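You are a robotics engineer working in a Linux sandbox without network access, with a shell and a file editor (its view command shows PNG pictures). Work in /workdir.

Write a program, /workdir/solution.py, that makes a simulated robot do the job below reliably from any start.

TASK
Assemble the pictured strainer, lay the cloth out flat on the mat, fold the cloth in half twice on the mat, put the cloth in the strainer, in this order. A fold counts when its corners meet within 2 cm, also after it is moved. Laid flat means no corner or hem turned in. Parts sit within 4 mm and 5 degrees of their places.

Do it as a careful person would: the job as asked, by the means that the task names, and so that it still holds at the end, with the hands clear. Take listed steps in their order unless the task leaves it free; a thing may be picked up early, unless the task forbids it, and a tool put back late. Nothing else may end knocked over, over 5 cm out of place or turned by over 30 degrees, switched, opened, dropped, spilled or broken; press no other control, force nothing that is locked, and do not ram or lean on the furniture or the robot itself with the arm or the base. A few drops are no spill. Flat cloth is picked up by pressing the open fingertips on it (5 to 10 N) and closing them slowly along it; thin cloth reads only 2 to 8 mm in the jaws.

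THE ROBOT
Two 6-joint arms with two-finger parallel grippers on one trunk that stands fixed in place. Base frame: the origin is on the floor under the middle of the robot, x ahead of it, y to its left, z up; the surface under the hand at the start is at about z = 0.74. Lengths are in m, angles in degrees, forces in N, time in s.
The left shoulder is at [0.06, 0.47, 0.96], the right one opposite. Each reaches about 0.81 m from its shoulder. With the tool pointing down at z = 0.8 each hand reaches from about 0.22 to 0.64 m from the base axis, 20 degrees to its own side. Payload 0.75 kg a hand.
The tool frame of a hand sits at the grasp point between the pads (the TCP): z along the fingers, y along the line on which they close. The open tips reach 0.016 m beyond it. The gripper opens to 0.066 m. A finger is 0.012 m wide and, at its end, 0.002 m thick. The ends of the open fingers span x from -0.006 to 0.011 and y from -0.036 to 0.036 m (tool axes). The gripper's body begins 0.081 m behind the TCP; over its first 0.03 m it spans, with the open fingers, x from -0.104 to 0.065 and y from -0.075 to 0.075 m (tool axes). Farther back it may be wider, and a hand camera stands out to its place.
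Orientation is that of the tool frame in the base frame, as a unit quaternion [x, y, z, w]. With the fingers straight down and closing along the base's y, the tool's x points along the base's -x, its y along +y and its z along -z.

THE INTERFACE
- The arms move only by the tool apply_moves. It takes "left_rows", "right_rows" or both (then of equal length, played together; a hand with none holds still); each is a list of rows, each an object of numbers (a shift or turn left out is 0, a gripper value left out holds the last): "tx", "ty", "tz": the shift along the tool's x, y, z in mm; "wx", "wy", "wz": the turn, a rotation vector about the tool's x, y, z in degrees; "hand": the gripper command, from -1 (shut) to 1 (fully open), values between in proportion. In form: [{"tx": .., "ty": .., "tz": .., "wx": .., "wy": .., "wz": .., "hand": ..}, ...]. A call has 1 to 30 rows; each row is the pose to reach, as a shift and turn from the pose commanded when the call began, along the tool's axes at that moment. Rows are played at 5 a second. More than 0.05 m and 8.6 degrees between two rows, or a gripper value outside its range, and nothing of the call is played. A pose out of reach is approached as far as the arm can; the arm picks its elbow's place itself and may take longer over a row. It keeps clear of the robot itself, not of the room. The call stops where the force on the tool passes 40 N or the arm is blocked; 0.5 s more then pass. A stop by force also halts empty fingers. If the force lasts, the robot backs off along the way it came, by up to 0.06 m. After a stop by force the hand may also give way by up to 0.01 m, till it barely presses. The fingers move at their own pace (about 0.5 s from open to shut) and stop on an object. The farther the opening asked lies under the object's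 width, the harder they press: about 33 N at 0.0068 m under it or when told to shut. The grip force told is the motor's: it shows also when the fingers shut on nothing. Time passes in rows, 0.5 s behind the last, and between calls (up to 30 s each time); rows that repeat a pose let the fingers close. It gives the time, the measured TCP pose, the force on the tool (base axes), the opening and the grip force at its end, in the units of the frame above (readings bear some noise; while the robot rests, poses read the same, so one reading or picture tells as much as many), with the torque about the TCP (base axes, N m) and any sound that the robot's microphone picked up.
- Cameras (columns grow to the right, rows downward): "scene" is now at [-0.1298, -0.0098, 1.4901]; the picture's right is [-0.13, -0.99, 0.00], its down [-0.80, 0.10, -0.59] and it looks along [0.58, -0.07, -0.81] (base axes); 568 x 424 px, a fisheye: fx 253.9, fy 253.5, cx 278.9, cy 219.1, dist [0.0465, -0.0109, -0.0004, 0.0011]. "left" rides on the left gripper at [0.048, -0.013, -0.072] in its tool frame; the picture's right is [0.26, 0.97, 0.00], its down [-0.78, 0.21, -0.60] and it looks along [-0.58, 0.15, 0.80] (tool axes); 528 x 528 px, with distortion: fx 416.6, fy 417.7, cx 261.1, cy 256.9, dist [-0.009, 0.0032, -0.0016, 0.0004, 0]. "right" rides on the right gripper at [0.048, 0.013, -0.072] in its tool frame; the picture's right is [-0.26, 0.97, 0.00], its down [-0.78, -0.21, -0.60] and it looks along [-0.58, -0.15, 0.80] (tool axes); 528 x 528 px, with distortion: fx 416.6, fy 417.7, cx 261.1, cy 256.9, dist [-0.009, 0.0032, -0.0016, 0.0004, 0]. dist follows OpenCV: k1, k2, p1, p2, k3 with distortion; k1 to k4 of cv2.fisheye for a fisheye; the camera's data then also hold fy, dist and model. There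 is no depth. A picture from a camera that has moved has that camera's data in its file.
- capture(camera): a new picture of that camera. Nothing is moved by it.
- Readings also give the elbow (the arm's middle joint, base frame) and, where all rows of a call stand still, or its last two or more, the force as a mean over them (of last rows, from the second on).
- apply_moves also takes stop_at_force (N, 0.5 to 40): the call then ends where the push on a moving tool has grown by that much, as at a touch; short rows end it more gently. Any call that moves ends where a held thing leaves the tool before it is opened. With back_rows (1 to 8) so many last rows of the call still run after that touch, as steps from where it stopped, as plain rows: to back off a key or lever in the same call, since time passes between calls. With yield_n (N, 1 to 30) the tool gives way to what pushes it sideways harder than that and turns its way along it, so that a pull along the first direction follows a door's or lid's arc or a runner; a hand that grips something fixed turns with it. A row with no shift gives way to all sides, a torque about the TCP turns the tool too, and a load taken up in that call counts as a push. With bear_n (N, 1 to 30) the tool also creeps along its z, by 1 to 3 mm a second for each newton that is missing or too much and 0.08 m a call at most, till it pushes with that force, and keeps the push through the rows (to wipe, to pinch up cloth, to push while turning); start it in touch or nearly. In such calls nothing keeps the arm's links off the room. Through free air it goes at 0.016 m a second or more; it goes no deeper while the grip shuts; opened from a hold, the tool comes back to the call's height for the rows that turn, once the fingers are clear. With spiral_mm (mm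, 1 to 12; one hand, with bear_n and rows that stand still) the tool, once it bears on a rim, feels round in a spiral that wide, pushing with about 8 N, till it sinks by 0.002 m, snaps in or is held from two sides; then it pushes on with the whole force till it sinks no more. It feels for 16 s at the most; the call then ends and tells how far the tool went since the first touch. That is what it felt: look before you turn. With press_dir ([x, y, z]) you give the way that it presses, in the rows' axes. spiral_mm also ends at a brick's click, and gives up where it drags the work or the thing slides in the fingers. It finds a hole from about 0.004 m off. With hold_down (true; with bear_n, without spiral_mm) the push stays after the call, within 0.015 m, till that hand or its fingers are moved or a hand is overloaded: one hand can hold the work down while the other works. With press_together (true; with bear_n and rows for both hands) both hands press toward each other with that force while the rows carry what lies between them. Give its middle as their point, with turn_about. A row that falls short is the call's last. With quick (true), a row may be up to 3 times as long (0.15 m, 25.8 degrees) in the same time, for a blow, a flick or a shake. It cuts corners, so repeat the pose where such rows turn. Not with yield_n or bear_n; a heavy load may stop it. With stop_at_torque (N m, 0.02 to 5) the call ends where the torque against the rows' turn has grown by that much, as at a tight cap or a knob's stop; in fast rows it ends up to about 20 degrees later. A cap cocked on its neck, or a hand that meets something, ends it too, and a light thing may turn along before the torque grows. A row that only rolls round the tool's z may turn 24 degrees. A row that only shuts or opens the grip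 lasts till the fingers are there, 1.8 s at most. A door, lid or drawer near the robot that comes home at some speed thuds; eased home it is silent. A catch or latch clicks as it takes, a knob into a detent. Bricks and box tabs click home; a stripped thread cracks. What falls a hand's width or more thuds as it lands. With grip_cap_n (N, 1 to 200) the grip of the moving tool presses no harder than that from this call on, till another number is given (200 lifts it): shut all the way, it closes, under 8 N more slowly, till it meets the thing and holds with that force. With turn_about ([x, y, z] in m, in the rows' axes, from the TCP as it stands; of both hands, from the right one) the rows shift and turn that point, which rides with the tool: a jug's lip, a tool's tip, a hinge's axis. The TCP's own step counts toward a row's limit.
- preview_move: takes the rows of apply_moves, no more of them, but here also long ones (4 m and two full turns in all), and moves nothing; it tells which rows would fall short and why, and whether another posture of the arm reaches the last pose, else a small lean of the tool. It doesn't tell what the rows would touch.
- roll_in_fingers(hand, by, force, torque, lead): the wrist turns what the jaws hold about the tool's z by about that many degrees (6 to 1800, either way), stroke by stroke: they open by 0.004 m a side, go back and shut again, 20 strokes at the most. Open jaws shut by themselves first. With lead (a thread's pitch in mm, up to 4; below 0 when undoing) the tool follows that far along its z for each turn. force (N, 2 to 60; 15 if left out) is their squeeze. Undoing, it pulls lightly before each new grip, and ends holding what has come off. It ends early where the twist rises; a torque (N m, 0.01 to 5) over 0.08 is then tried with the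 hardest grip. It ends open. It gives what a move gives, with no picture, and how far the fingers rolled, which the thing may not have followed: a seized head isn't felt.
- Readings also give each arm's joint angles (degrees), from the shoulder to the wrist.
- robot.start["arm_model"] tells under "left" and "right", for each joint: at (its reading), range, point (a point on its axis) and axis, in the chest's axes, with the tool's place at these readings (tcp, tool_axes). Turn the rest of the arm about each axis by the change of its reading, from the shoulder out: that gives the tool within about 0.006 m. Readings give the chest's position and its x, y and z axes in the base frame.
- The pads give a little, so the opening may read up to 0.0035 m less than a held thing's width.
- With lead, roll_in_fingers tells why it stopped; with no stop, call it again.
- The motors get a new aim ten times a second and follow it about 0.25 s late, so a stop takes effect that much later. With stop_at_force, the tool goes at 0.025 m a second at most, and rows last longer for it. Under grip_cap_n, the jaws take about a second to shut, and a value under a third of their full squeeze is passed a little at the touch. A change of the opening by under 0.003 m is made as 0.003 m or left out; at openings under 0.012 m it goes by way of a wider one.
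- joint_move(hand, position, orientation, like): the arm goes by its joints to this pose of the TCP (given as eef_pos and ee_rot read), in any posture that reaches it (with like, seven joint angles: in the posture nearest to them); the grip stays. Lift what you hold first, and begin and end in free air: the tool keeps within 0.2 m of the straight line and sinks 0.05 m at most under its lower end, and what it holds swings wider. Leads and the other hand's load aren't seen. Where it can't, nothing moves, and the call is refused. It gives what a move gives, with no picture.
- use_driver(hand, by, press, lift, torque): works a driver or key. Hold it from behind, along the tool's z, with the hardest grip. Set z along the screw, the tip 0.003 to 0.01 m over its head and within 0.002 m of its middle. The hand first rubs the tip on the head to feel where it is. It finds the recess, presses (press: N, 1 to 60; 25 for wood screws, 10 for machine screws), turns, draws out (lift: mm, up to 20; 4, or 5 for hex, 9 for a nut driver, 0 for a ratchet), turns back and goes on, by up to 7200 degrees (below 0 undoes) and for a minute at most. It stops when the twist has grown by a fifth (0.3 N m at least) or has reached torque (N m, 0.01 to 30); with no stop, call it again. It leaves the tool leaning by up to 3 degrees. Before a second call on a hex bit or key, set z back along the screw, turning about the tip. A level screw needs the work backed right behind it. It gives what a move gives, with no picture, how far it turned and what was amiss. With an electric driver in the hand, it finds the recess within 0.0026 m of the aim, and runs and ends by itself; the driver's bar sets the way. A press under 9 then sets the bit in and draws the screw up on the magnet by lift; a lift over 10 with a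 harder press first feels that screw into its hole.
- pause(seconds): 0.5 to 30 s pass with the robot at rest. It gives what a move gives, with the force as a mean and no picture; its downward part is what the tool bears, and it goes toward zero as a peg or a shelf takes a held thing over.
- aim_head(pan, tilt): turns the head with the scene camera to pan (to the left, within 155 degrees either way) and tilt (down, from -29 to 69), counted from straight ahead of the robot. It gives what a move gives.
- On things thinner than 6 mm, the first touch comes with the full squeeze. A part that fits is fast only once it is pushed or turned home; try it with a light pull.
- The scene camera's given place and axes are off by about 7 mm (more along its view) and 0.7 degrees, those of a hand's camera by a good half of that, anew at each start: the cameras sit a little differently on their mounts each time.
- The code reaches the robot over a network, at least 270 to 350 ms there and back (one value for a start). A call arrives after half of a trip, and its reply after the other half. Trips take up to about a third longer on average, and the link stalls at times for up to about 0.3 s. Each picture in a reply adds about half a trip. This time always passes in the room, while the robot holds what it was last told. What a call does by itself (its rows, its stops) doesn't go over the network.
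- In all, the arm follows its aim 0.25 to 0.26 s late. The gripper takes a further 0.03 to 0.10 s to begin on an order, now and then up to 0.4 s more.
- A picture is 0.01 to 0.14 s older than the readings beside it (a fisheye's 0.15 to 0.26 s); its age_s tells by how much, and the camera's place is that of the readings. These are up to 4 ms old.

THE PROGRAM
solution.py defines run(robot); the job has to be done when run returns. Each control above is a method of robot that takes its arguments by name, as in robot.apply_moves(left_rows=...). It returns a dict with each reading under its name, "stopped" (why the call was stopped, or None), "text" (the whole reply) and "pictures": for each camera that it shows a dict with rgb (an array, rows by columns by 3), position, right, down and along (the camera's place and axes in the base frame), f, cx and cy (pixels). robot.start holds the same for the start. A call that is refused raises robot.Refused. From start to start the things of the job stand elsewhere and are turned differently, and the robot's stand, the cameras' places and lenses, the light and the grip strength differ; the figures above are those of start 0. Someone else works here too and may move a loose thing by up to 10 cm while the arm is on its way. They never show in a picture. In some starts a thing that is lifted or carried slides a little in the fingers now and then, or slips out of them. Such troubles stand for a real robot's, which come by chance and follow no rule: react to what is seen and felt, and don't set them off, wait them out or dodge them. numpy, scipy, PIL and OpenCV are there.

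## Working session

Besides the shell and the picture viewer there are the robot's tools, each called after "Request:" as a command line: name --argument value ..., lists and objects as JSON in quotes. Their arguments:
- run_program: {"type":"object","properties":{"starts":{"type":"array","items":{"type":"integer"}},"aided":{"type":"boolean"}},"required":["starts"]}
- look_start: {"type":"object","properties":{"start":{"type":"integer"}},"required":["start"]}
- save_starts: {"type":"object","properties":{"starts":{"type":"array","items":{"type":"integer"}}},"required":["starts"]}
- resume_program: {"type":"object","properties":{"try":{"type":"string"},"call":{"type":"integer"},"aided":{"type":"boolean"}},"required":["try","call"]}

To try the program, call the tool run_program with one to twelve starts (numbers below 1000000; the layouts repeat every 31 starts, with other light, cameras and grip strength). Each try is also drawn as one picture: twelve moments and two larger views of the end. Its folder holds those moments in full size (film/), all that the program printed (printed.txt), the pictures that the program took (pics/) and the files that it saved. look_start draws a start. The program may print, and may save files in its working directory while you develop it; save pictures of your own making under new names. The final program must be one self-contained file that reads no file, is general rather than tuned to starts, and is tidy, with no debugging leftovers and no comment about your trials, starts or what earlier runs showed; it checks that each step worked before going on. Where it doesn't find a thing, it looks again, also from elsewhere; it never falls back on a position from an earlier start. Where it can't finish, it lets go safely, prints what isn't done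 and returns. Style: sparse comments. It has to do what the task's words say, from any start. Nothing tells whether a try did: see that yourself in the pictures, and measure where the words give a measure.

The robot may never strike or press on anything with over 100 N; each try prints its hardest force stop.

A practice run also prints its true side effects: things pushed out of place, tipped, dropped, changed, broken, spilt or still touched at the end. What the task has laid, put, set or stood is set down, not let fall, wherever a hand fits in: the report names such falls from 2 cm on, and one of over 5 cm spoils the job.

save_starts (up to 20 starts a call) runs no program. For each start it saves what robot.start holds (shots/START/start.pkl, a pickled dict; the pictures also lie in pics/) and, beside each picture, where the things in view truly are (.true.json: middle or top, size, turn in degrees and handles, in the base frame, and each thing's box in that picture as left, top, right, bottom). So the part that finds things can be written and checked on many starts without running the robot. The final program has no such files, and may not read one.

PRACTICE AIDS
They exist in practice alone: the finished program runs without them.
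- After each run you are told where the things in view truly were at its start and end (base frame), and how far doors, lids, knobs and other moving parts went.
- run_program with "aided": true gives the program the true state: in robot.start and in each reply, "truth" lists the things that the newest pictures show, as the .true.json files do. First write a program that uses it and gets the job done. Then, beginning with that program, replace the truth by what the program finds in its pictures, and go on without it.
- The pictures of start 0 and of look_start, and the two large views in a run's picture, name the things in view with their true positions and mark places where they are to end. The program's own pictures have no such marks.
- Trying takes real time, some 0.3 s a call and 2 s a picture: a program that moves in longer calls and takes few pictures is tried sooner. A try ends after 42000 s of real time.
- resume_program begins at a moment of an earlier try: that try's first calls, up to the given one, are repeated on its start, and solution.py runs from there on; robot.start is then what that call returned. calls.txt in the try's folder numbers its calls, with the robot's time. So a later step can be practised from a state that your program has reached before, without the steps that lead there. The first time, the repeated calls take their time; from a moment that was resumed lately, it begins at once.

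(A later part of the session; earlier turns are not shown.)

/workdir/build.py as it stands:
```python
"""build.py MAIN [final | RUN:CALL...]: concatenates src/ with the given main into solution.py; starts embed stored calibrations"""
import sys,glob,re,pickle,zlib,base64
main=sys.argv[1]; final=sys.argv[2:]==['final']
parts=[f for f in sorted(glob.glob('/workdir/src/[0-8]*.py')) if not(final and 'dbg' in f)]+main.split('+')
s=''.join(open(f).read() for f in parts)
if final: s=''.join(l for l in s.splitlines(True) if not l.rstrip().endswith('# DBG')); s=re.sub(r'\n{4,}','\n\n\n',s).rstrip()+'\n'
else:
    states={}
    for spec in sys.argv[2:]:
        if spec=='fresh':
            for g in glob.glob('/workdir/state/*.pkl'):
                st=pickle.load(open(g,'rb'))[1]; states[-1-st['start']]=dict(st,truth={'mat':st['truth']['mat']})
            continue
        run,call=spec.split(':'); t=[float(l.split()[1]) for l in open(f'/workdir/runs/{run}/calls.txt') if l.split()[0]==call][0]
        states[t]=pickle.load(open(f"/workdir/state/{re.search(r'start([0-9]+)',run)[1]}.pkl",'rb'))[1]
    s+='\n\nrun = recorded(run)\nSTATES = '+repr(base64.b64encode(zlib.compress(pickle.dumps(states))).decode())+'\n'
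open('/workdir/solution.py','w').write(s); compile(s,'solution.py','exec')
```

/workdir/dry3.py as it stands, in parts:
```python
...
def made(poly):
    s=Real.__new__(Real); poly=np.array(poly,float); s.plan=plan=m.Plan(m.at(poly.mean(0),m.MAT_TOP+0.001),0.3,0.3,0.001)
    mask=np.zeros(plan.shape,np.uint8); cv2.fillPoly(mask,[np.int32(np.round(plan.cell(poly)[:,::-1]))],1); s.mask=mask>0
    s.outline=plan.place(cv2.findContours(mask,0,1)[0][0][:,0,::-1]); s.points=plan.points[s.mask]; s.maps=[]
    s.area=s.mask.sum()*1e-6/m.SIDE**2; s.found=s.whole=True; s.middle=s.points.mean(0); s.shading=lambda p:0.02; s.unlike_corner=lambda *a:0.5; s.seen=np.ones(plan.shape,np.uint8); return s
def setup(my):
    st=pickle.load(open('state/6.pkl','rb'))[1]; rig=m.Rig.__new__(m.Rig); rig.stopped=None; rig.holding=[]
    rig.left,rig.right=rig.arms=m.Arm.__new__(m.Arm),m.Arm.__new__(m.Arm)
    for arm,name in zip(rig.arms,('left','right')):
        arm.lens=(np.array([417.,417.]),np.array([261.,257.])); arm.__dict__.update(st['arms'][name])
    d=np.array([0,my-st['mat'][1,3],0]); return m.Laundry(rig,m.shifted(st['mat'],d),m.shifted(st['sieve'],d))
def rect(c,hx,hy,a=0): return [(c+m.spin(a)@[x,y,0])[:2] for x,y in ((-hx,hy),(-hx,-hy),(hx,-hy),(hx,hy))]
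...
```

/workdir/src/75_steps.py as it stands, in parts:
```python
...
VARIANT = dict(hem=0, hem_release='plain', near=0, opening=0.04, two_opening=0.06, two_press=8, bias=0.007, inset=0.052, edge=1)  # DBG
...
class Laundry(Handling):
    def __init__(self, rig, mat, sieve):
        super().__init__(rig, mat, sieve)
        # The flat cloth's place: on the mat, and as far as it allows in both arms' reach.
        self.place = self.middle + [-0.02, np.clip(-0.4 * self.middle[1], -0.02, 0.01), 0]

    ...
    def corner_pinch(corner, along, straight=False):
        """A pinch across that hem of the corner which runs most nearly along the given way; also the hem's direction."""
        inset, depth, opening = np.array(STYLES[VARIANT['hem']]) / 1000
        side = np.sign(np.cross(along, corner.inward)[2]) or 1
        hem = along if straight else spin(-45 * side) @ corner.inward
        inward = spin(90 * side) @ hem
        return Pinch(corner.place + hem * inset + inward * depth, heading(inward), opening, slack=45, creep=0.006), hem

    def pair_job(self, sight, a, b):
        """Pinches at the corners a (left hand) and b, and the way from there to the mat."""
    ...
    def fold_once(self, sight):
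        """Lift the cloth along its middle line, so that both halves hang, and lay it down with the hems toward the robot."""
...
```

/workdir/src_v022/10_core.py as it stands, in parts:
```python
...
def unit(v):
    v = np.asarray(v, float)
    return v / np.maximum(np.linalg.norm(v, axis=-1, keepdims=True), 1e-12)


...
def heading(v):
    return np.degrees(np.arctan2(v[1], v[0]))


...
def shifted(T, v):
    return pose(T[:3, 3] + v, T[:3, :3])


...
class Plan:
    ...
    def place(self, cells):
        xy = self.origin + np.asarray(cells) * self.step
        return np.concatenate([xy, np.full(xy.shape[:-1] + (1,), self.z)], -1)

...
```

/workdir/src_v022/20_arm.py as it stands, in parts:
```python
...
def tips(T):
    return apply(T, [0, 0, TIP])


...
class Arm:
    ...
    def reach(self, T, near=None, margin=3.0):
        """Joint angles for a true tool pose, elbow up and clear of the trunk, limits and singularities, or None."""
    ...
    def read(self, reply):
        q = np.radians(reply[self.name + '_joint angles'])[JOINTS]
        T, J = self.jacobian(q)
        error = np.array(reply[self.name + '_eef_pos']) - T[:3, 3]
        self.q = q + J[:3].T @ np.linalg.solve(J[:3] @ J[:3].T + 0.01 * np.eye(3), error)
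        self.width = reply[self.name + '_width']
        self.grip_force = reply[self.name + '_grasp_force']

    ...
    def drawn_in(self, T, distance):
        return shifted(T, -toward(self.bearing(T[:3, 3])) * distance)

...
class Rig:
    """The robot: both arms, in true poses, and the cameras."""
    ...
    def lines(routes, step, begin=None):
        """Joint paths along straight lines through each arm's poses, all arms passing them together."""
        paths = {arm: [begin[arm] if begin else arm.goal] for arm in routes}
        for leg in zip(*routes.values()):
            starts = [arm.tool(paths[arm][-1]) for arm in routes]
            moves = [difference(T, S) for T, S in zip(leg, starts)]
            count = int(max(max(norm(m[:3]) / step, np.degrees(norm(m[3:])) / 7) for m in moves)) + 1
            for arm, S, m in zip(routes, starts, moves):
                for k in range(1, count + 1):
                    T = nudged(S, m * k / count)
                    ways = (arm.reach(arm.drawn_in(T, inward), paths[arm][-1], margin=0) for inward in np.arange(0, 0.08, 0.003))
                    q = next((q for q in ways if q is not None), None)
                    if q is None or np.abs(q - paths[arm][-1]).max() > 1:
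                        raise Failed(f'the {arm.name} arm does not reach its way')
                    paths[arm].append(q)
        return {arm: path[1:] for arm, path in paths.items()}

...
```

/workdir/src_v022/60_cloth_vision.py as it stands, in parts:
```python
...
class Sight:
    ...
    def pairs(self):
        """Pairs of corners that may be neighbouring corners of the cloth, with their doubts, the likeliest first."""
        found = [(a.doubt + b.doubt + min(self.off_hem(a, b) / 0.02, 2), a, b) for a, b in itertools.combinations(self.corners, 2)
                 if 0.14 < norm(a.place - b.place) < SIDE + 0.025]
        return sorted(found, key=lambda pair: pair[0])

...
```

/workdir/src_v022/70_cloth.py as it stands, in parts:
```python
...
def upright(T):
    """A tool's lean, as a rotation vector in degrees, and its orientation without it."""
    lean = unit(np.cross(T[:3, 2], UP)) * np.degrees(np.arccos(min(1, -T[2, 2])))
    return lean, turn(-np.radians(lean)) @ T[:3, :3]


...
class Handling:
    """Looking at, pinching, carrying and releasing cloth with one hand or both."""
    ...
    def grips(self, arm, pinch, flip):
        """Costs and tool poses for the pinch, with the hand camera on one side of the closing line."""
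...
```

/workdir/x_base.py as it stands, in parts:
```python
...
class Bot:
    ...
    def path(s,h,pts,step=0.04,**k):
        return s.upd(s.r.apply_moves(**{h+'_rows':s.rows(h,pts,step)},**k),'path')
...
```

```bash
cd /workdir && cat > /tmp/t1.py <<'EOF'
import sys; sys.argv=['x']; sys.path.insert(0,'/workdir')
import dry3 as d, numpy as np
m=d.m
for my in (0,0.1):
    w=d.setup(my); p=w.place
    orig=m.Handling.plan
    def plan(self,poses,routes,turns=None,lean=0):
        r=orig(self,poses,routes,turns,lean)
        if len(next(iter(routes.values())))>3: print('plan',r[0],[np.round(v,3).tolist() for v in next(iter(routes.values()))][3:])
        return r
    m.Handling.plan=plan
    ol=m.Rig.lines
    def lines(routes,step,begin=None):
        try: return ol(routes,step,begin)
        except m.Failed as e:
            print('lines fail',e,{a.name:[(np.round(m.tips(T),3).tolist(),np.round(m.upright(T)[0][:2]).tolist(),round(m.heading(-m.upright(T)[1][:,0]))) for T in r] for a,r in routes.items()}); raise
    m.Rig.lines=staticmethod(lines)
    m.VARIANT.update(edge=1)
    try:
        if my==0: w.fold_once(d.made(d.rect(p,.135,.135,2)))
        else:
            s=d.made(d.rect(p,.135,.135)); print(p)
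            for q in s.pairs():
                if (q[1].place+q[2].place)[0]>2*s.middle[0]+.1:
                    a,b=sorted(q[1:],key=lambda c:-c.place[1])
                    (l,_),(r,_)=w.corner_pinch(a,m.unit(b.place-a.place),True),w.corner_pinch(b,m.unit(a.place-b.place),True)
                    print(l,r,[len(w.grips(arm,pp,f)) for arm,pp in zip(w.rig.arms,(l,r)) for f in (90,-90)])
                    print(w.pair_job(s,a,b)[0])
    except m.Failed as e: print(e)
    m.Handling.plan=orig; m.Rig.lines=staticmethod(ol)
EOF
python3 /tmp/t1.py 2>&1 | cut -c1-900 | head -20
```

```text
lines fail the left arm does not reach its way {'left': [([0.434, 0.11, 0.785], [0.0, -0.0], -88), ([0.434, 0.11, 0.9], [0.0, -0.0], -88), ([0.391, 0.11, 0.9], [0.0, -0.0], -89), ([0.348, 0.11, 0.9], [0.0, -0.0], -89), ([0.305, 0.11, 0.9], [0.0, -0.0], -90), ([0.205, 0.11, 0.885], [3.0, 2.0], -90), ([0.205, 0.11, 0.825], [-0.0, 20.0], -90), ([0.295, 0.11, 0.825], [0.0, 12.0], -90), ([0.443, 0.11, 0.753], [0.0, 4.0], -90)], 'right': [([0.442, -0.11, 0.785], [0.0, -0.0], -88), ([0.442, -0.11, 0.9], [0.0, -0.0], -88), ([0.397, -0.11, 0.9], [0.0, -0.0], -89), ([0.351, -0.11, 0.9], [0.0, -0.0], -89), ([0.305, -0.11, 0.9], [0.0, -0.0], -90), ([0.205, -0.11, 0.885], [4.0, 7.0], -90), ([0.205, -0.11, 0.825], [0.0, 20.0], -90), ([0.295, -0.11, 0.825], [0.0, 12.0], -90), ([0.443, -0.11, 0.753], [0.0, 4.0], -90)]}
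plan inf [[0.348, 0.11, 0.9], [0.305, 0.11, 0.9], [0.205, 0.11, 0.885], [0.205, 0.11, 0.825], [0.295, 0.11, 0.825], [0.443, 0.11, 0.753]]
lines fail the left arm does not reach its way {'left': [([0.434, 0.11, 0.785], [0.0, 0.0], -88), ([0.434, 0.11, 0.9], [0.0, 0.0], -88), ([0.391, 0.11, 0.9], [0.0, 0.0], -89), ([0.348, 0.11, 0.9], [0.0, 0.0], -89), ([0.305, 0.11, 0.9], [0.0, -0.0], -90), ([0.205, 0.11, 0.885], [3.0, 2.0], -90), ([0.205, 0.11, 0.825], [-0.0, 20.0], -90), ([0.295, 0.11, 0.825], [0.0, 12.0], -90), ([0.443, 0.11, 0.753], [0.0, 4.0], -90)], 'right': [([0.442, -0.11, 0.785], [0.0, -0.0], -88), ([0.442, -0.11, 0.9], [0.0, -0.0], -88), ([0.397, -0.11, 0.9], [0.0, -0.0], -89), ([0.351, -0.11, 0.9], [0.0, -0.0], -89), ([0.305, -0.11, 0.9], [0.0, -0.0], -90), ([0.205, -0.11, 0.885], [4.0, 7.0], -90), ([0.205, -0.11, 0.825], [0.0, 20.0], -90), ([0.295, -0.11, 0.825], [0.0, 12.0], -90), ([0.443, -0.11, 0.753], [0.0, 4.0], -90)]}
plan inf [[0.348, 0.11, 0.9], [0.305, 0.11, 0.9], [0.205, 0.11, 0.885], [0.205, 0.11, 0.825], [0.295, 0.11, 0.825], [0.443, 0.11, 0.753]]
lines fail the left arm does not reach its way {'left': [([0.434, 0.11, 0.785], [0.0, -0.0], -88), ([0.434, 0.11, 0.9], [0.0, -0.0], -88), ([0.391, 0.11, 0.9], [0.0, -0.0], -89), ([0.348, 0.11, 0.9], [0.0, -0.0], -89), ([0.305, 0.11, 0.9], [0.0, -0.0], -90), ([0.205, 0.11, 0.885], [3.0, 2.0], -90), ([0.205, 0.11, 0.825], [-0.0, 20.0], -90), ([0.295, 0.11, 0.825], [0.0, 12.0], -90), ([0.443, 0.11, 0.753], [0.0, 4.0], -90)], 'right': [([0.442, -0.11, 0.785], [0.0, 0.0], -88), ([0.442, -0.11, 0.9], [0.0, 0.0], -88), ([0.397, -0.11, 0.9], [0.0, 0.0], -89), ([0.351, -0.11, 0.9], [0.0, 0.0], -89), ([0.305, -0.11, 0.9], [0.0, 0.0], -90), ([0.205, -0.11, 0.885], [4.0, 7.0], -90), ([0.205, -0.11, 0.825], [0.0, 20.0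], -90), ([0.295, -0.11, 0.825], [0.0, 12.0], -90), ([0.443, -0.11, 0.753], [0.0, 4.0], -90)]}
plan inf [[0.348, 0.11, 0.9], [0.305, 0.11, 0.9], [0.205, 0.11, 0.885], [0.205, 0.11, 0.825], [0.295, 0.11, 0.825], [0.443, 0.11, 0.753]]
lines fail the left arm does not reach its way {'left': [([0.434, 0.11, 0.785], [-12.0, 0.0], -88), ([0.434, 0.11, 0.9], [-12.0, 0.0], -88), ([0.391, 0.11, 0.9], [-12.0, 0.0], -89), ([0.348, 0.11, 0.9], [-12.0, 0.0], -89), ([0.305, 0.11, 0.9], [-12.0, 0.0], -90), ([0.205, 0.11, 0.885], [-7.0, 4.0], -90), ([0.205, 0.11, 0.825], [-12.0, 21.0], -90), ([0.295, 0.11, 0.825], [-10.0, 17.0], -90), ([0.443, 0.11, 0.753], [-10.0, 17.0], -90)], 'right': [([0.442, -0.11, 0.785], [4.0, -0.0], 92), ([0.442, -0.11, 0.9], [4.0, 0.0], 92), ([0.397, -0.11, 0.9], [4.0, 0.0], 91), ([0.351, -0.11, 0.9], [4.0, 0.0], 91), ([0.305, -0.11, 0.9], [4.0, 0.0], 90), ([0.205, -0.11, 0.885], [10.0, 6.0], 90), ([0.205, -0.11, 0.825], [12.0, 21.0], 90), ([0.295, -0.11, 0.825], [8.0, 14.0], 90), ([0.443, -0.11, 0.753], [6.0, 10.0], 90)]}
plan inf [[0.348, 0.11, 0.9], [0.305, 0.11, 0.9], [0.205, 0.11, 0.885], [0.205, 0.11, 0.825], [0.295, 0.11, 0.825], [0.443, 0.11, 0.753]]
lines fail the left arm does not reach its way {'left': [([0.434, 0.11, 0.785], [-12.0, 0.0], -88), ([0.434, 0.11, 0.9], [-12.0, 0.0], -88), ([0.391, 0.11, 0.9], [-12.0, 0.0], -89), ([0.348, 0.11, 0.9], [-12.0, 0.0], -89), ([0.305, 0.11, 0.9], [-12.0, 0.0], -90), ([0.205, 0.11, 0.885], [-7.0, 4.0], -90), ([0.205, 0.11, 0.825], [-12.0, 21.0], -90), ([0.295, 0.11, 0.825], [-10.0, 17.0], -90), ([0.443, 0.11, 0.753], [-10.0, 17.0], -90)], 'right': [([0.442, -0.11, 0.785], [4.0, 0.0], 92), ([0.442, -0.11, 0.9], [4.0, -0.0], 92), ([0.397, -0.11, 0.9], [4.0, 0.0], 91), ([0.351, -0.11, 0.9], [4.0, 0.0], 91), ([0.305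, -0.11, 0.9], [4.0, 0.0], 90), ([0.205, -0.11, 0.885], [10.0, 6.0], 90), ([0.205, -0.11, 0.825], [12.0, 21.0], 90), ([0.295, -0.11, 0.825], [8.0, 14.0], 90), ([0.443, -0.11, 0.753], [6.0, 10.0], 90)]}
plan inf [[0.348, 0.11, 0.9], [0.305, 0.11, 0.9], [0.205, 0.11, 0.885], [0.205, 0.11, 0.825], [0.295, 0.11, 0.825], [0.443, 0.11, 0.753]]
lines fail the left arm does not reach its way {'left': [([0.434, 0.11, 0.785], [-12.0, 0.0], -88), ([0.434, 0.11, 0.9], [-12.0, 0.0], -88), ([0.391, 0.11, 0.9], [-12.0, 0.0], -89), ([0.348, 0.11, 0.9], [-12.0, 0.0], -89), ([0.305, 0.11, 0.9], [-12.0, 0.0], -90), ([0.205, 0.11, 0.885], [-7.0, 4.0], -90), ([0.205, 0.11, 0.825], [-12.0, 21.0], -90), ([0.295, 0.11, 0.825], [-10.0, 17.0], -90), ([0.443, 0.11, 0.753], [-10.0, 17.0], -90)], 'right': [([0.442, -0.11, 0.785], [4.0, 0.0], 92), ([0.442, -0.11, 0.9], [4.0, -0.0], 92), ([0.397, -0.11, 0.9], [4.0, 0.0], 91), ([0.351, -0.11, 0.9], [4.0, 0.0], 91), ([0.305, -0.11, 0.9], [4.0, 0.0], 90), ([0.205, -0.11, 0.885], [10.0, 6.0], 90), ([0.205, -0.11, 0.825], [12.0, 21.0], 90), ([0.295, -0.11, 0.825], [8.0, 14.0], 90), ([0.443, -0.11, 0.753], [6.0, 10.0], 90)]}
plan inf [[0.348, 0.11, 0.9], [0.305, 0.11, 0.9], [0.205, 0.11, 0.885], [0.205, 0.11, 0.825], [0.295, 0.11, 0.825], [0.443, 0.11, 0.753]]
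lines fail the left arm does not reach its way {'left': [([0.434, 0.11, 0.785], [0.0, -0.0], 92), ([0.434, 0.11, 0.9], [0.0, -0.0], 92), ([0.391, 0.11, 0.9], [0.0, -0.0], 91), ([0.348, 0.11, 0.9], [0.0, -0.0], 91), ([0.305, 0.11, 0.9], [0.0, -0.0], 90), ([0.205, 0.11, 0.885], [3.0, 2.0], 90), ([0.205, 0.11, 0.825], [-0.0, 20.0], 90), ([0.295, 0.11, 0.825], [0.0, 12.0], 90), ([0.443, 0.11, 0.753], [0.0, 4.0], 90)], 'right': [([0.442, -0.11, 0.785], [0.0, -0.0], -88), ([0.442, -0.11, 0.9], [0.0, -0.0], -88), ([0.397, -0.11, 0.9], [0.0, -0.0], -89), ([0.351, -0.11, 0.9], [0.0, -0.0], -89), ([0.305, -0.11, 0.9], [0.0, -0.0], -90), ([0.205, -0.11, 0.885], [4.0, 7.0], -90), ([0.205, -0.11, 0.825], [0.0, 20.0], -90), ([0.295, -0.11, 0.825], [0.0, 12.0], -90), ([0.443, -0.11, 0.753], [0.0, 4.0], -90)]}
plan inf [[0.348, 0.11, 0.9], [0.305, 0.11, 0.9], [0.205, 0.11, 0.885], [0.205, 0.11, 0.825], [0.295, 0.11, 0.825], [0.443, 0.11, 0.753]]
lines fail the left arm does not reach its way {'left': [([0.434, 0.11, 0.785], [-0.0, -0.0], 92), ([0.434, 0.11, 0.9], [-0.0, -0.0], 92), ([0.391, 0.11, 0.9], [-0.0, -0.0], 91), ([0.348, 0.11, 0.9], [-0.0, -0.0], 91), ([0.305, 0.11, 0.9], [-0.0, 0.0], 90), ([0.205, 0.11, 0.885], [3.0, 2.0], 90), ([0.205, 0.11, 0.825], [-0.0, 20.0], 90), ([0.295, 0.11, 0.825], [0.0, 12.0], 90), ([0.443, 0.11, 0.753], [0.0, 4.0], 90)], 'right': [([0.442, -0.11, 0.785], [0.0, -0.0], -88), ([0.442, -0.11, 0.9], [0.0, -0.0], -88), ([0.397, -0.11, 0.9], [0.0, -0.0], -89), ([0.351, -0.11, 0.9], [0.0, -0.0], -89), ([0.305, -0.11, 0.9], [0.0, -0.0], -90), ([0.205, -0.11, 0.885], [4.0, 7.0], -90), ([0.205, -0.11, 0.825], [0.0, 20.0], -90), ([0.295, -0.11, 0.825], [0.0, 12.0], -90), ([0.443, -0.11, 0.753], [0.0, 4.0], -90)]}
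plan inf [[0.348, 0.11, 0.9], [0.305, 0.11, 0.9], [0.205, 0.11, 0.885], [0.205, 0.11, 0.825], [0.295, 0.11, 0.825], [0.443, 0.11, 0.753]]
lines fail the left arm does not reach its way {'left': [([0.434, 0.11, 0.785], [0.0, -0.0], 92), ([0.434, 0.11, 0.9], [0.0, -0.0], 92), ([0.391, 0.11, 0.9], [0.0, -0.0], 91), ([0.348, 0.11, 0.9], [0.0, -0.0], 91), ([0.305, 0.11, 0.9], [0.0, -0.0], 90), ([0.205, 0.11, 0.885], [3.0, 2.0], 90), ([0.205, 0.11, 0.825], [-0.0, 20.0], 90), ([0.295, 0.11, 0.825], [0.0, 12.0], 90), ([0.443, 0.11, 0.753], [0.0, 4.0], 90)], 'right': [([0.442, -0.11, 0.785], [0.0, 0.0], -88), ([0.442, -0.11, 0.9], [0.0, 0.0], -88), ([0.397, -0.11, 0.9], [0.0, 0.0], -89), ([0.351, -0.11, 0.9], [0.0, 0.0], -89), ([0.305, -0.11, 0.9], [0.0, 0.0], -90), ([0.205, -0.11, 0.885], [4.0, 7.0], -90), ([0.205, -0.11, 0.825], [0.0, 20.0], -90), ([0.295, -0.11, 0.825], [0.0, 12.0], -90), ([0.443, -0.11, 0.753], [0.0, 4.0], -90)]}
plan inf [[0.348, 0.11, 0.9], [0.305, 0.11, 0.9], [0.205, 0.11, 0.885], [0.205, 0.11, 0.825], [0.295, 0.11, 0.825], [0.443, 0.11, 0.753]]
lines fail the left arm does not reach its way {'left': [([0.434, 0.11, 0.785], [0.0, -0.0], 92), ([0.434, 0.11, 0.9], [0.0, -0.0], 92), ([0.391, 0.11, 0.9], [0.0, -0.0], 91), ([0.348, 0.11, 0.9], [0.0, -0.0], 91), ([0.305, 0.11, 0.9], [0.0, -0.0], 90), ([0.205, 0.11, 0.885], [3.0, 2.0], 90), ([0.205, 0.11, 0.825], [-0.0, 20.0], 90), ([0.295, 0.11, 0.825], [0.0, 12.0], 90), ([0.443, 0.11, 0.753], [0.0, 4.0], 90)], 'right': [([0.442, -0.11, 0.785], [0.0, -0.0], 92), ([0.442, -0.11, 0.9], [0.0, -0.0], 92), ([0.397, -0.11, 0.9], [0.0, -0.0], 91), ([0.351, -0.11, 0.9], [0.0, -0.0], 91), ([0.305, -0.11, 0.9], [0.0, -0.0], 90), ([0.205, -0.11, 0.885], [4.0, 7.0], 90), ([0.205, -0.11, 0.825], [0.0, 20.0], 90), ([0.295, -0.11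, 0.825], [0.0, 12.0], 90), ([0.443, -0.11, 0.753], [0.0, 4.0], 90)]}
plan inf [[0.348, 0.11, 0.9], [0.305, 0.11, 0.9], [0.205, 0.11, 0.885], [0.205, 0.11, 0.825], [0.295, 0.11, 0.825], [0.443, 0.11, 0.753]]
```

```bash
cd /workdir && python3 - <<'EOF'
import re
s=open('src/20_arm.py').read()
old="""                    ways = (arm.reach(arm.drawn_in(T, inward), paths[arm][-1], margin=0) for inward in np.arange(0, 0.08, 0.003))
                    q = next((q for q in ways if q is not None), None)
"""
new="""                    detours = (D for d in np.arange(0, 0.08, 0.003) for D in (arm.drawn_in(T, d), shifted(T, [d / 2, 0, 0])))
                    q = next((q for q in (arm.reach(D, paths[arm][-1], margin=0) for D in detours) if q is not None), None)
"""
assert old in s
open('src/20_arm.py','w').write(s.replace(old,new))
EOF
python3 build.py exp/e7.py fresh; python3 /tmp/t1.py 2>&1 | cut -c1-500 | tail -6
```

```text
plan 3.000000002454351 [[0.443, 0.11, 0.753]]
[0.44  0.08  0.744]
Pinch(spot=array([0.564, 0.201, 0.745]), closing=np.float64(179.99999909014352), opening=np.float64(0.032), slide=0, scoop=0, slack=45, creep=0.006, press=6.0) Pinch(spot=array([ 0.564, -0.041,  0.745]), closing=np.float64(179.99999909014352), opening=np.float64(0.032), slide=0, scoop=0, slack=45, creep=0.006, press=6.0) [103, 104, 0, 1]
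plan 1.7604938271604935 [[0.383, 0.193, 1.02], [0.305, 0.203, 1.023], [0.205, 0.203, 1.008], [0.205, 0.203, 0.948], [0.295, 0.203, 0.948], [0.548, 0.203, 0.752]]
plan 1.2864197530864199 [[0.383, 0.193, 1.02], [0.305, 0.203, 1.023], [0.205, 0.203, 1.008], [0.205, 0.203, 0.948], [0.295, 0.203, 0.948], [0.548, 0.203, 0.752]]
6.325982327304352
```

```bash
cd /workdir && python3 dry3.py 2>&1 | cut -c1-150
```

```text
-0.05 corner True rows 188 cpu 1.6 {'jump': 0.275, 'gap': 0.111}
-0.05 corner2 True rows 200 cpu 2.1 {'jump': 0.369, 'gap': 0.1}
-0.05 tri True rows 98 cpu 5.1 {'jump': 0.23, 'gap': 0.011}
-0.05 tri2 True rows 110 cpu 3.3 {'jump': 0.198, 'gap': 0.011}
-0.05 far True rows 120 cpu 2.6 {'jump': 0.161, 'gap': 0.013}
-0.05 near0 True rows 114 cpu 4.0 {'jump': 0.255, 'gap': 0.02}
-0.05 near1 True rows 116 cpu 3.7 {'jump': 0.138, 'gap': 0.02}
-0.05 one True rows 114 cpu 2.0 {'jump': 0.145, 'gap': 0.017}
-0.05 one0 True rows 105 cpu 1.2 {'jump': 0.136, 'gap': 0.017}
-0.05 two True rows 130 cpu 0.8 {'jump': 0.191, 'gap': 0.014}
-0.05 stow True rows 153 cpu 1.1 {'jump': 0.14, 'gap': 0.018}
-0.05 mock True rows 149 cpu 1.1 {'jump': 0.198, 'gap': 0.018}
0 corner True rows 187 cpu 1.5 {'jump': 0.294, 'gap': 0.112}
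0 corner2 True rows 202 cpu 1.9 {'jump': 0.333, 'gap': 0.098}
0 tri True rows 104 cpu 5.3 {'jump': 0.202, 'gap': 0.011}
0 tri2 True rows 119 cpu 3.0 {'jump': 0.227, 'gap': 0.011}
0 far True rows 122 cpu 2.6 {'jump': 0.183, 'gap': 0.018}
0 near0 True rows 113 cpu 4.0 {'jump': 0.145, 'gap': 0.019}
0 near1 True rows 112 cpu 3.9 {'jump': 0.145, 'gap': 0.019}
0 one True rows 112 cpu 2.1 {'jump': 0.145, 'gap': 0.033}
0 one0 True rows 106 cpu 1.2 {'jump': 0.145, 'gap': 0.023}
0 two True rows 133 cpu 0.8 {'jump': 0.142, 'gap': 0.017}
0 stow True rows 152 cpu 1.1 {'jump': 0.138, 'gap': 0.018}
0 mock True rows 148 cpu 1.1 {'jump': 0.198, 'gap': 0.018}
0.05 corner True rows 196 cpu 1.6 {'jump': 0.317, 'gap': 0.112}
0.05 corner2 True rows 208 cpu 2.0 {'jump': 0.271, 'gap': 0.097}
0.05 tri True rows 98 cpu 4.6 {'jump': 0.167, 'gap': 0.014}
0.05 tri2 True rows 130 cpu 12.2 {'jump': 0.186, 'gap': 0.011}
0.05 far True rows 120 cpu 2.7 {'jump': 0.185, 'gap': 0.012}
0.05 near0 True rows 114 cpu 3.9 {'jump': 0.172, 'gap': 0.02}
0.05 near1 True rows 116 cpu 3.7 {'jump': 0.144, 'gap': 0.02}
0.05 one True rows 115 cpu 2.0 {'jump': 0.149, 'gap': 0.019}
0.05 one0 True rows 107 cpu 1.2 {'jump': 0.131, 'gap': 0.019}
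0.05 two True rows 132 cpu 0.8 {'jump': 0.174, 'gap': 0.017}
0.05 stow True rows 153 cpu 1.1 {'jump': 0.139, 'gap': 0.069}
0.05 mock True rows 127 cpu 1.1 {'jump': 0.239, 'gap': 0.362}
0.1 corner True rows 200 cpu 1.6 {'jump': 0.284, 'gap': 0.112}
0.1 corner2 True rows 241 cpu 2.0 {'jump': 0.28, 'gap': 0.096}
0.1 tri True rows 99 cpu 4.5 {'jump': 0.175, 'gap': 0.014}
0.1 tri2 True rows 128 cpu 14.1 {'jump': 0.228, 'gap': 0.011}
0.1 far FAILED no two corners of the cloth are in reach rows 21 cpu 1.3 {'jump': 0.133, 'gap': 0.021}
0.1 near0 True rows 94 cpu 3.6 {'jump': 0.301, 'gap': 0.021}
0.1 near1 True rows 116 cpu 3.5 {'jump': 0.133, 'gap': 0.021}
0.1 one True rows 114 cpu 2.0 {'jump': 0.203, 'gap': 0.021}
0.1 one0 True rows 105 cpu 1.2 {'jump': 0.23, 'gap': 0.021}
0.1 two True rows 128 cpu 0.7 {'jump': 0.239, 'gap': 0.027}
0.1 stow True rows 149 cpu 1.0 {'jump': 0.142, 'gap': 0.019}
0.1 mock True rows 149 cpu 1.1 {'jump': 0.134, 'gap': 0.019}
```

```bash
cd /workdir && sed -i 's/self.place = self.middle + \[-0.02, np.clip(-0.4 \* self.middle\[1\], -0.02, 0.01), 0\]/self.place = self.middle + [-0.025, np.clip(-0.4 * self.middle[1], -0.025, 0.01), 0]/' src/75_steps.py && python3 build.py exp/e7.py fresh && python3 dry3.py far near0 one one0 2>&1 | cut -c1-150
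```

```text
-0.05 far True rows 113 cpu 2.5 {'jump': 0.189, 'gap': 0.013}
-0.05 near0 True rows 102 cpu 4.5 {'jump': 0.218, 'gap': 0.011}
-0.05 one True rows 102 cpu 2.1 {'jump': 0.145, 'gap': 0.018}
-0.05 one0 True rows 105 cpu 1.2 {'jump': 0.133, 'gap': 0.018}
0 far True rows 115 cpu 2.5 {'jump': 0.171, 'gap': 0.025}
0 near0 True rows 105 cpu 4.4 {'jump': 0.172, 'gap': 0.011}
0 one True rows 104 cpu 1.9 {'jump': 0.15, 'gap': 0.021}
0 one0 True rows 106 cpu 1.1 {'jump': 0.143, 'gap': 0.023}
0.05 far True rows 113 cpu 2.5 {'jump': 0.176, 'gap': 0.013}
0.05 near0 True rows 115 cpu 3.7 {'jump': 0.232, 'gap': 0.02}
0.05 one True rows 115 cpu 2.0 {'jump': 0.149, 'gap': 0.019}
0.05 one0 True rows 107 cpu 1.1 {'jump': 0.128, 'gap': 0.019}
0.1 far FAILED no two corners of the cloth are in reach rows 14 cpu 1.3 {'jump': 0.101, 'gap': 0.022}
0.1 near0 True rows 92 cpu 3.5 {'jump': 0.274, 'gap': 0.017}
0.1 one True rows 112 cpu 1.8 {'jump': 0.182, 'gap': 0.019}
0.1 one0 True rows 105 cpu 1.2 {'jump': 0.182, 'gap': 0.022}
```

Request:
run_program --starts '[0,1,2,3,4,5,6,7,8,9]' --aided true

```text
start 0: the program ran to its end; ended at 467 s after 217 calls; force stops 0; side effects: none; picture: runs/023_start0/film.png
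truly, at the start (base frame, m): bearer rail middle [0.568, -0.399, 0.757], turned -91.0 degrees; bearer rail middle [0.756, -0.447, 0.757], turned -93.0 degrees; bearer rail middle [0.659, -0.173, 0.757], turned -86.0 degrees; strainer middle [0.387, 0.274, 0.758], turned -86.0 degrees; cloth middle [0.605, 0.208, 0.757], its own corners [[0.647, 0.301, 0.741], [0.632, 0.202, 0.741], [0.604, 0.084, 0.748], [0.618, 0.283, 0.747]], 27% lying open; mat top [0.453, -0.05, 0.744], turned 90.0 degrees; strain sieve top [0.387, 0.274, 0.751], turned -86.0 degrees; stoneware dish middle [0.398, -0.375, 0.765], turned -90.0 degrees
truly, at the end (base frame, m): bearer rail middle [0.568, -0.399, 0.757], turned -91.0 degrees; bearer rail middle [0.756, -0.447, 0.757], turned -93.0 degrees; bearer rail middle [0.659, -0.173, 0.757], turned -86.0 degrees; strainer middle [0.363, 0.542, 0.758], turned -87.0 degrees; cloth middle [0.378, -0.028, 0.753], its own corners [[0.32, -0.057, 0.747], [0.331, -0.07, 0.745], [0.341, -0.059, 0.745], [0.344, -0.041, 0.745]], 23% lying open; mat top [0.453, -0.05, 0.744], turned 90.0 degrees; strain sieve top [0.363, 0.542, 0.751], turned -87.0 degrees; stoneware dish middle [0.398, -0.375, 0.765], turned -90.0 degrees

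start 1: the program ran to its end; ended at 429 s after 185 calls; force stops 0; side effects: none; picture: runs/023_start1/film.png
truly, at the start (base frame, m): bearer rail middle [0.558, -0.252, 0.757], turned -96.0 degrees; bearer rail middle [0.716, -0.315, 0.757], turned -87.0 degrees; bearer rail middle [0.633, -0.25, 0.757], turned -81.0 degrees; strainer middle [0.381, 0.395, 0.758], turned -84.0 degrees; cloth middle [0.584, 0.402, 0.755], its own corners [[0.677, 0.468, 0.742], [0.644, 0.372, 0.741], [0.53, 0.336, 0.741], [0.572, 0.469, 0.774]], 31% lying open; mat top [0.453, 0.1, 0.744], turned 90.0 degrees; strain sieve top [0.381, 0.395, 0.751], turned -84.0 degrees
truly, at the end (base frame, m): bearer rail middle [0.558, -0.252, 0.757], turned -96.0 degrees; bearer rail middle [0.633, -0.25, 0.757], turned -81.0 degrees; strainer middle [0.362, 0.542, 0.758], turned -84.0 degrees; cloth middle [0.38, 0.302, 0.761], its own corners [[0.398, 0.217, 0.75], [0.348, 0.294, 0.741], [0.327, 0.274, 0.745], [0.357, 0.231, 0.746]], 16% lying open; mat top [0.453, 0.1, 0.744], turned 90.0 degrees; strain sieve top [0.362, 0.542, 0.751], turned -84.0 degrees; stoneware dish middle [0.398, -0.225, 0.765], turned -90.0 degrees

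start 2: the program ran to its end; ended at 522 s after 247 calls; force stops 0; side effects: none; picture: runs/023_start2/film.png
truly, at the start (base frame, m): bearer rail middle [0.565, -0.299, 0.757], turned -91.0 degrees; bearer rail middle [0.603, -0.27, 0.757], turned -90.0 degrees; bearer rail middle [0.685, -0.237, 0.757], turned -92.0 degrees; strainer middle [0.386, 0.444, 0.758], turned -179.0 degrees; cloth middle [0.571, 0.336, 0.757], its own corners [[0.643, 0.421, 0.741], [0.642, 0.331, 0.744], [0.532, 0.228, 0.742], [0.58, 0.382, 0.762]], 27% lying open; mat top [0.453, 0.05, 0.744], turned 90.0 degrees; strain sieve top [0.386, 0.444, 0.751], turned -179.0 degrees; stoneware dish middle [0.398, -0.275, 0.765], turned -90.0 degrees; leaflet middle [0.794, 0.161, 0.873], turned -94.0 degrees
truly, at the end (base frame, m): bearer rail middle [0.565, -0.299, 0.757], turned -91.0 degrees; bearer rail middle [0.603, -0.27, 0.757], turned -90.0 degrees; bearer rail middle [0.685, -0.237, 0.757], turned -92.0 degrees; strainer middle [0.365, 0.539, 0.758], turned -180.0 degrees; cloth middle [0.364, 0.053, 0.751], its own corners [[0.537, 0.03, 0.752], [0.313, 0.059, 0.753], [0.345, 0.113, 0.747], [0.313, -0.115, 0.745]], 58% lying open; mat top [0.453, 0.05, 0.744], turned 90.0 degrees; strain sieve top [0.365, 0.539, 0.751], turned -180.0 degrees; stoneware dish middle [0.398, -0.275, 0.765], turned -90.0 degrees

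start 3: the program ran to its end; ended at 546 s after 259 calls; force stops 0; side effects: none; picture: runs/023_start3/film.png
truly, at the start (base frame, m): bearer rail middle [0.552, -0.363, 0.757], turned -89.0 degrees; bearer rail middle [0.601, -0.381, 0.757], turned -90.0 degrees; bearer rail middle [0.692, -0.368, 0.757], turned -91.0 degrees; strainer middle [0.378, 0.307, 0.758], turned 7.0 degrees; cloth middle [0.599, 0.244, 0.757], its own corners [[0.668, 0.329, 0.741], [0.64, 0.242, 0.741], [0.576, 0.154, 0.741], [0.602, 0.232, 0.781]], 29% lying open; mat top [0.453, -0.05, 0.744], turned 90.0 degrees; strain sieve top [0.378, 0.307, 0.751], turned 7.0 degrees
truly, at the end (base frame, m): bearer rail middle [0.552, -0.363, 0.757], turned -89.0 degrees; bearer rail middle [0.601, -0.381, 0.757], turned -90.0 degrees; bearer rail middle [0.692, -0.368, 0.757], turned -91.0 degrees; strainer middle [0.357, 0.54, 0.758], turned 7.0 degrees; cloth middle [0.385, -0.035, 0.754], its own corners [[0.336, -0.073, 0.755], [0.338, -0.048, 0.762], [0.326, -0.086, 0.747], [0.336, -0.072, 0.748]], 24% lying open; mat top [0.453, -0.05, 0.744], turned 90.0 degrees; strain sieve top [0.357, 0.54, 0.751], turned 7.0 degrees; stoneware dish middle [0.398, -0.375, 0.765], turned -90.0 degrees

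start 4: the program ran to its end; ended at 483 s after 220 calls; force stops 0; side effects: none; picture: runs/023_start4/film.png
truly, at the start (base frame, m): bearer rail middle [0.549, -0.298, 0.757], turned -89.0 degrees; bearer rail middle [0.6, -0.284, 0.757], turned -87.0 degrees; bearer rail middle [0.706, -0.346, 0.757], turned -76.0 degrees; strainer middle [0.381, 0.453, 0.758], turned 7.0 degrees; cloth middle [0.604, 0.359, 0.758], its own corners [[0.682, 0.435, 0.741], [0.678, 0.334, 0.741], [0.567, 0.3, 0.741], [0.618, 0.408, 0.765]], 28% lying open; mat top [0.453, 0.05, 0.744], turned 90.0 degrees; strain sieve top [0.381, 0.453, 0.751], turned 7.0 degrees; stoneware dish middle [0.398, -0.275, 0.765], turned -90.0 degrees; leaflet middle [0.728, 0.028, 0.873], turned -90.0 degrees
truly, at the end (base frame, m): bearer rail middle [0.549, -0.298, 0.757], turned -89.0 degrees; bearer rail middle [0.6, -0.284, 0.757], turned -87.0 degrees; bearer rail middle [0.706, -0.346, 0.757], turned -76.0 degrees; strainer middle [0.367, 0.549, 0.758], turned 7.0 degrees; cloth middle [0.403, 0.296, 0.755], its own corners [[0.431, 0.218, 0.746], [0.368, 0.268, 0.741], [0.343, 0.227, 0.741], [0.395, 0.214, 0.765]], 25% lying open; mat top [0.453, 0.05, 0.744], turned 90.0 degrees; strain sieve top [0.367, 0.549, 0.751], turned 7.0 degrees; stoneware dish middle [0.398, -0.275, 0.765], turned -90.0 degrees

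start 5: the program ran to its end; ended at 494 s after 207 calls; force stops 0; side effects: none; picture: runs/023_start5/film.png
truly, at the start (base frame, m): bearer rail middle [0.554, -0.361, 0.757], turned -89.0 degrees; bearer rail middle [0.635, -0.387, 0.757], turned -93.0 degrees; bearer rail middle [0.71, -0.41, 0.757], turned 96.0 degrees; strainer middle [0.372, 0.295, 0.758], turned -94.0 degrees; cloth middle [0.617, 0.239, 0.763], its own corners [[0.661, 0.328, 0.741], [0.643, 0.229, 0.741], [0.601, 0.123, 0.746], [0.646, 0.312, 0.765]], 22% lying open; mat top [0.453, -0.05, 0.744], turned 90.0 degrees; strain sieve top [0.372, 0.295, 0.751], turned -94.0 degrees; stoneware dish middle [0.398, -0.375, 0.765], turned -90.0 degrees
truly, at the end (base frame, m): bearer rail middle [0.554, -0.361, 0.757], turned -89.0 degrees; bearer rail middle [0.635, -0.387, 0.757], turned -93.0 degrees; bearer rail middle [0.71, -0.41, 0.757], turned 96.0 degrees; strainer middle [0.359, 0.547, 0.758], turned -94.0 degrees; cloth middle [0.385, -0.02, 0.751], its own corners [[0.344, -0.077, 0.745], [0.355, -0.072, 0.746], [0.322, -0.061, 0.754], [0.326, -0.053, 0.758]], 26% lying open; mat top [0.453, -0.05, 0.744], turned 90.0 degrees; strain sieve top [0.359, 0.547, 0.751], turned -94.0 degrees; stoneware dish middle [0.398, -0.375, 0.765], turned -90.0 degrees

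start 6: the program ran to its end; ended at 470 s after 207 calls; force stops 0; side effects: none; picture: runs/023_start6/film.png
truly, at the start (base frame, m): bearer rail middle [0.553, -0.373, 0.757], turned -87.0 degrees; bearer rail middle [0.603, -0.385, 0.757], turned -89.0 degrees; bearer rail middle [0.682, -0.332, 0.757], turned -92.0 degrees; strainer middle [0.375, 0.323, 0.758], turned 84.0 degrees; cloth middle [0.613, 0.262, 0.758], its own corners [[0.685, 0.328, 0.741], [0.648, 0.24, 0.741], [0.573, 0.196, 0.749], [0.603, 0.341, 0.757]], 23% lying open; mat top [0.453, -0.05, 0.744], turned 90.0 degrees; strain sieve top [0.375, 0.323, 0.751], turned 84.0 degrees; stoneware dish middle [0.398, -0.375, 0.765], turned -90.0 degrees
truly, at the end (base frame, m): bearer rail middle [0.553, -0.373, 0.757], turned -87.0 degrees; bearer rail middle [0.603, -0.385, 0.757], turned -89.0 degrees; bearer rail middle [0.682, -0.332, 0.757], turned -92.0 degrees; strainer middle [0.371, 0.537, 0.758], turned 84.0 degrees; cloth middle [0.345, -0.04, 0.749], its own corners [[0.317, -0.232, 0.745], [0.467, -0.042, 0.745], [0.312, 0.006, 0.746], [0.369, -0.023, 0.772]], 60% lying open; mat top [0.453, -0.05, 0.744], turned 90.0 degrees; stoneware dish middle [0.398, -0.375, 0.765], turned -90.0 degrees

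start 7: the program ran to its end; ended at 446 s after 200 calls; force stops 0; side effects: none; picture: runs/023_start7/film.png
truly, at the start (base frame, m): bearer rail middle [0.557, -0.435, 0.757], turned -92.0 degrees; bearer rail middle [0.603, -0.37, 0.757], turned -90.0 degrees; bearer rail middle [0.653, -0.29, 0.757], turned -98.0 degrees; strainer middle [0.385, 0.282, 0.758], turned -84.0 degrees; cloth middle [0.596, 0.262, 0.756], its own corners [[0.646, 0.353, 0.741], [0.627, 0.245, 0.741], [0.562, 0.154, 0.741], [0.618, 0.323, 0.742]], 25% lying open; mat top [0.453, -0.05, 0.744], turned 90.0 degrees; strain sieve top [0.385, 0.282, 0.751], turned -84.0 degrees; stoneware dish middle [0.398, -0.375, 0.765], turned -90.0 degrees
truly, at the end (base frame, m): bearer rail middle [0.557, -0.435, 0.757], turned -92.0 degrees; bearer rail middle [0.603, -0.37, 0.757], turned -90.0 degrees; bearer rail middle [0.653, -0.29, 0.757], turned -98.0 degrees; strainer middle [0.369, 0.543, 0.758], turned -85.0 degrees; cloth middle [0.398, -0.026, 0.754], its own corners [[0.348, -0.04, 0.745], [0.346, -0.05, 0.755], [0.336, -0.051, 0.745], [0.392, -0.049, 0.745]], 25% lying open; mat top [0.453, -0.05, 0.744], turned 90.0 degrees; strain sieve top [0.369, 0.543, 0.751], turned -85.0 degrees; stoneware dish middle [0.398, -0.375, 0.765], turned -90.0 degrees

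start 8: the program ran to its end; ended at 418 s after 185 calls; force stops 0; side effects: none; picture: runs/023_start8/film.png
truly, at the start (base frame, m): bearer rail middle [0.551, -0.399, 0.757], turned -88.0 degrees; bearer rail middle [0.601, -0.373, 0.757], turned -92.0 degrees; bearer rail middle [0.677, -0.373, 0.757], turned -80.0 degrees; strainer middle [0.381, 0.253, 0.758], turned -94.0 degrees; cloth middle [0.566, 0.271, 0.756], its own corners [[0.646, 0.341, 0.741], [0.645, 0.252, 0.747], [0.518, 0.185, 0.741], [0.494, 0.319, 0.783]], 31% lying open; mat top [0.453, -0.05, 0.744], turned 90.0 degrees; strain sieve top [0.381, 0.253, 0.751], turned -94.0 degrees; stoneware dish middle [0.398, -0.375, 0.765], turned -90.0 degrees
truly, at the end (base frame, m): bearer rail middle [0.551, -0.399, 0.757], turned -88.0 degrees; bearer rail middle [0.601, -0.373, 0.757], turned -92.0 degrees; bearer rail middle [0.677, -0.373, 0.757], turned -80.0 degrees; strainer middle [0.367, 0.503, 0.758], turned -95.0 degrees; cloth middle [0.394, -0.005, 0.755], its own corners [[0.372, -0.006, 0.745], [0.397, -0.111, 0.745], [0.337, -0.033, 0.769], [0.333, -0.039, 0.756]], 28% lying open; mat top [0.453, -0.05, 0.744], turned 90.0 degrees; strain sieve top [0.367, 0.503, 0.751], turned -95.0 degrees; stoneware dish middle [0.398, -0.375, 0.765], turned -90.0 degrees

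start 9: the program ran to its end; ended at 429 s after 196 calls; force stops 0; side effects: none; picture: runs/023_start9/film.png
truly, at the start (base frame, m): bearer rail middle [0.545, -0.376, 0.757], turned -92.0 degrees; bearer rail middle [0.601, -0.354, 0.757], turned -83.0 degrees; bearer rail middle [0.679, -0.311, 0.757], turned 91.0 degrees; strainer middle [0.392, 0.32, 0.758], turned -93.0 degrees; cloth middle [0.601, 0.298, 0.757], its own corners [[0.647, 0.389, 0.741], [0.63, 0.29, 0.741], [0.591, 0.186, 0.766], [0.613, 0.357, 0.742]], 27% lying open; mat top [0.453, 0.0, 0.744], turned 90.0 degrees; strain sieve top [0.392, 0.32, 0.751], turned -93.0 degrees
truly, at the end (base frame, m): bearer rail middle [0.545, -0.376, 0.757], turned -92.0 degrees; bearer rail middle [0.601, -0.354, 0.757], turned -83.0 degrees; bearer rail middle [0.679, -0.311, 0.757], turned 91.0 degrees; strainer middle [0.364, 0.535, 0.758], turned -95.0 degrees; cloth middle [0.425, 0.01, 0.746], its own corners [[0.291, 0.154, 0.745], [0.307, -0.102, 0.76], [0.553, -0.133, 0.745], [0.56, 0.133, 0.755]], 96% lying open; mat top [0.453, 0.0, 0.744], turned 90.0 degrees; strain sieve top [0.364, 0.535, 0.751], turned -95.0 degrees
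```

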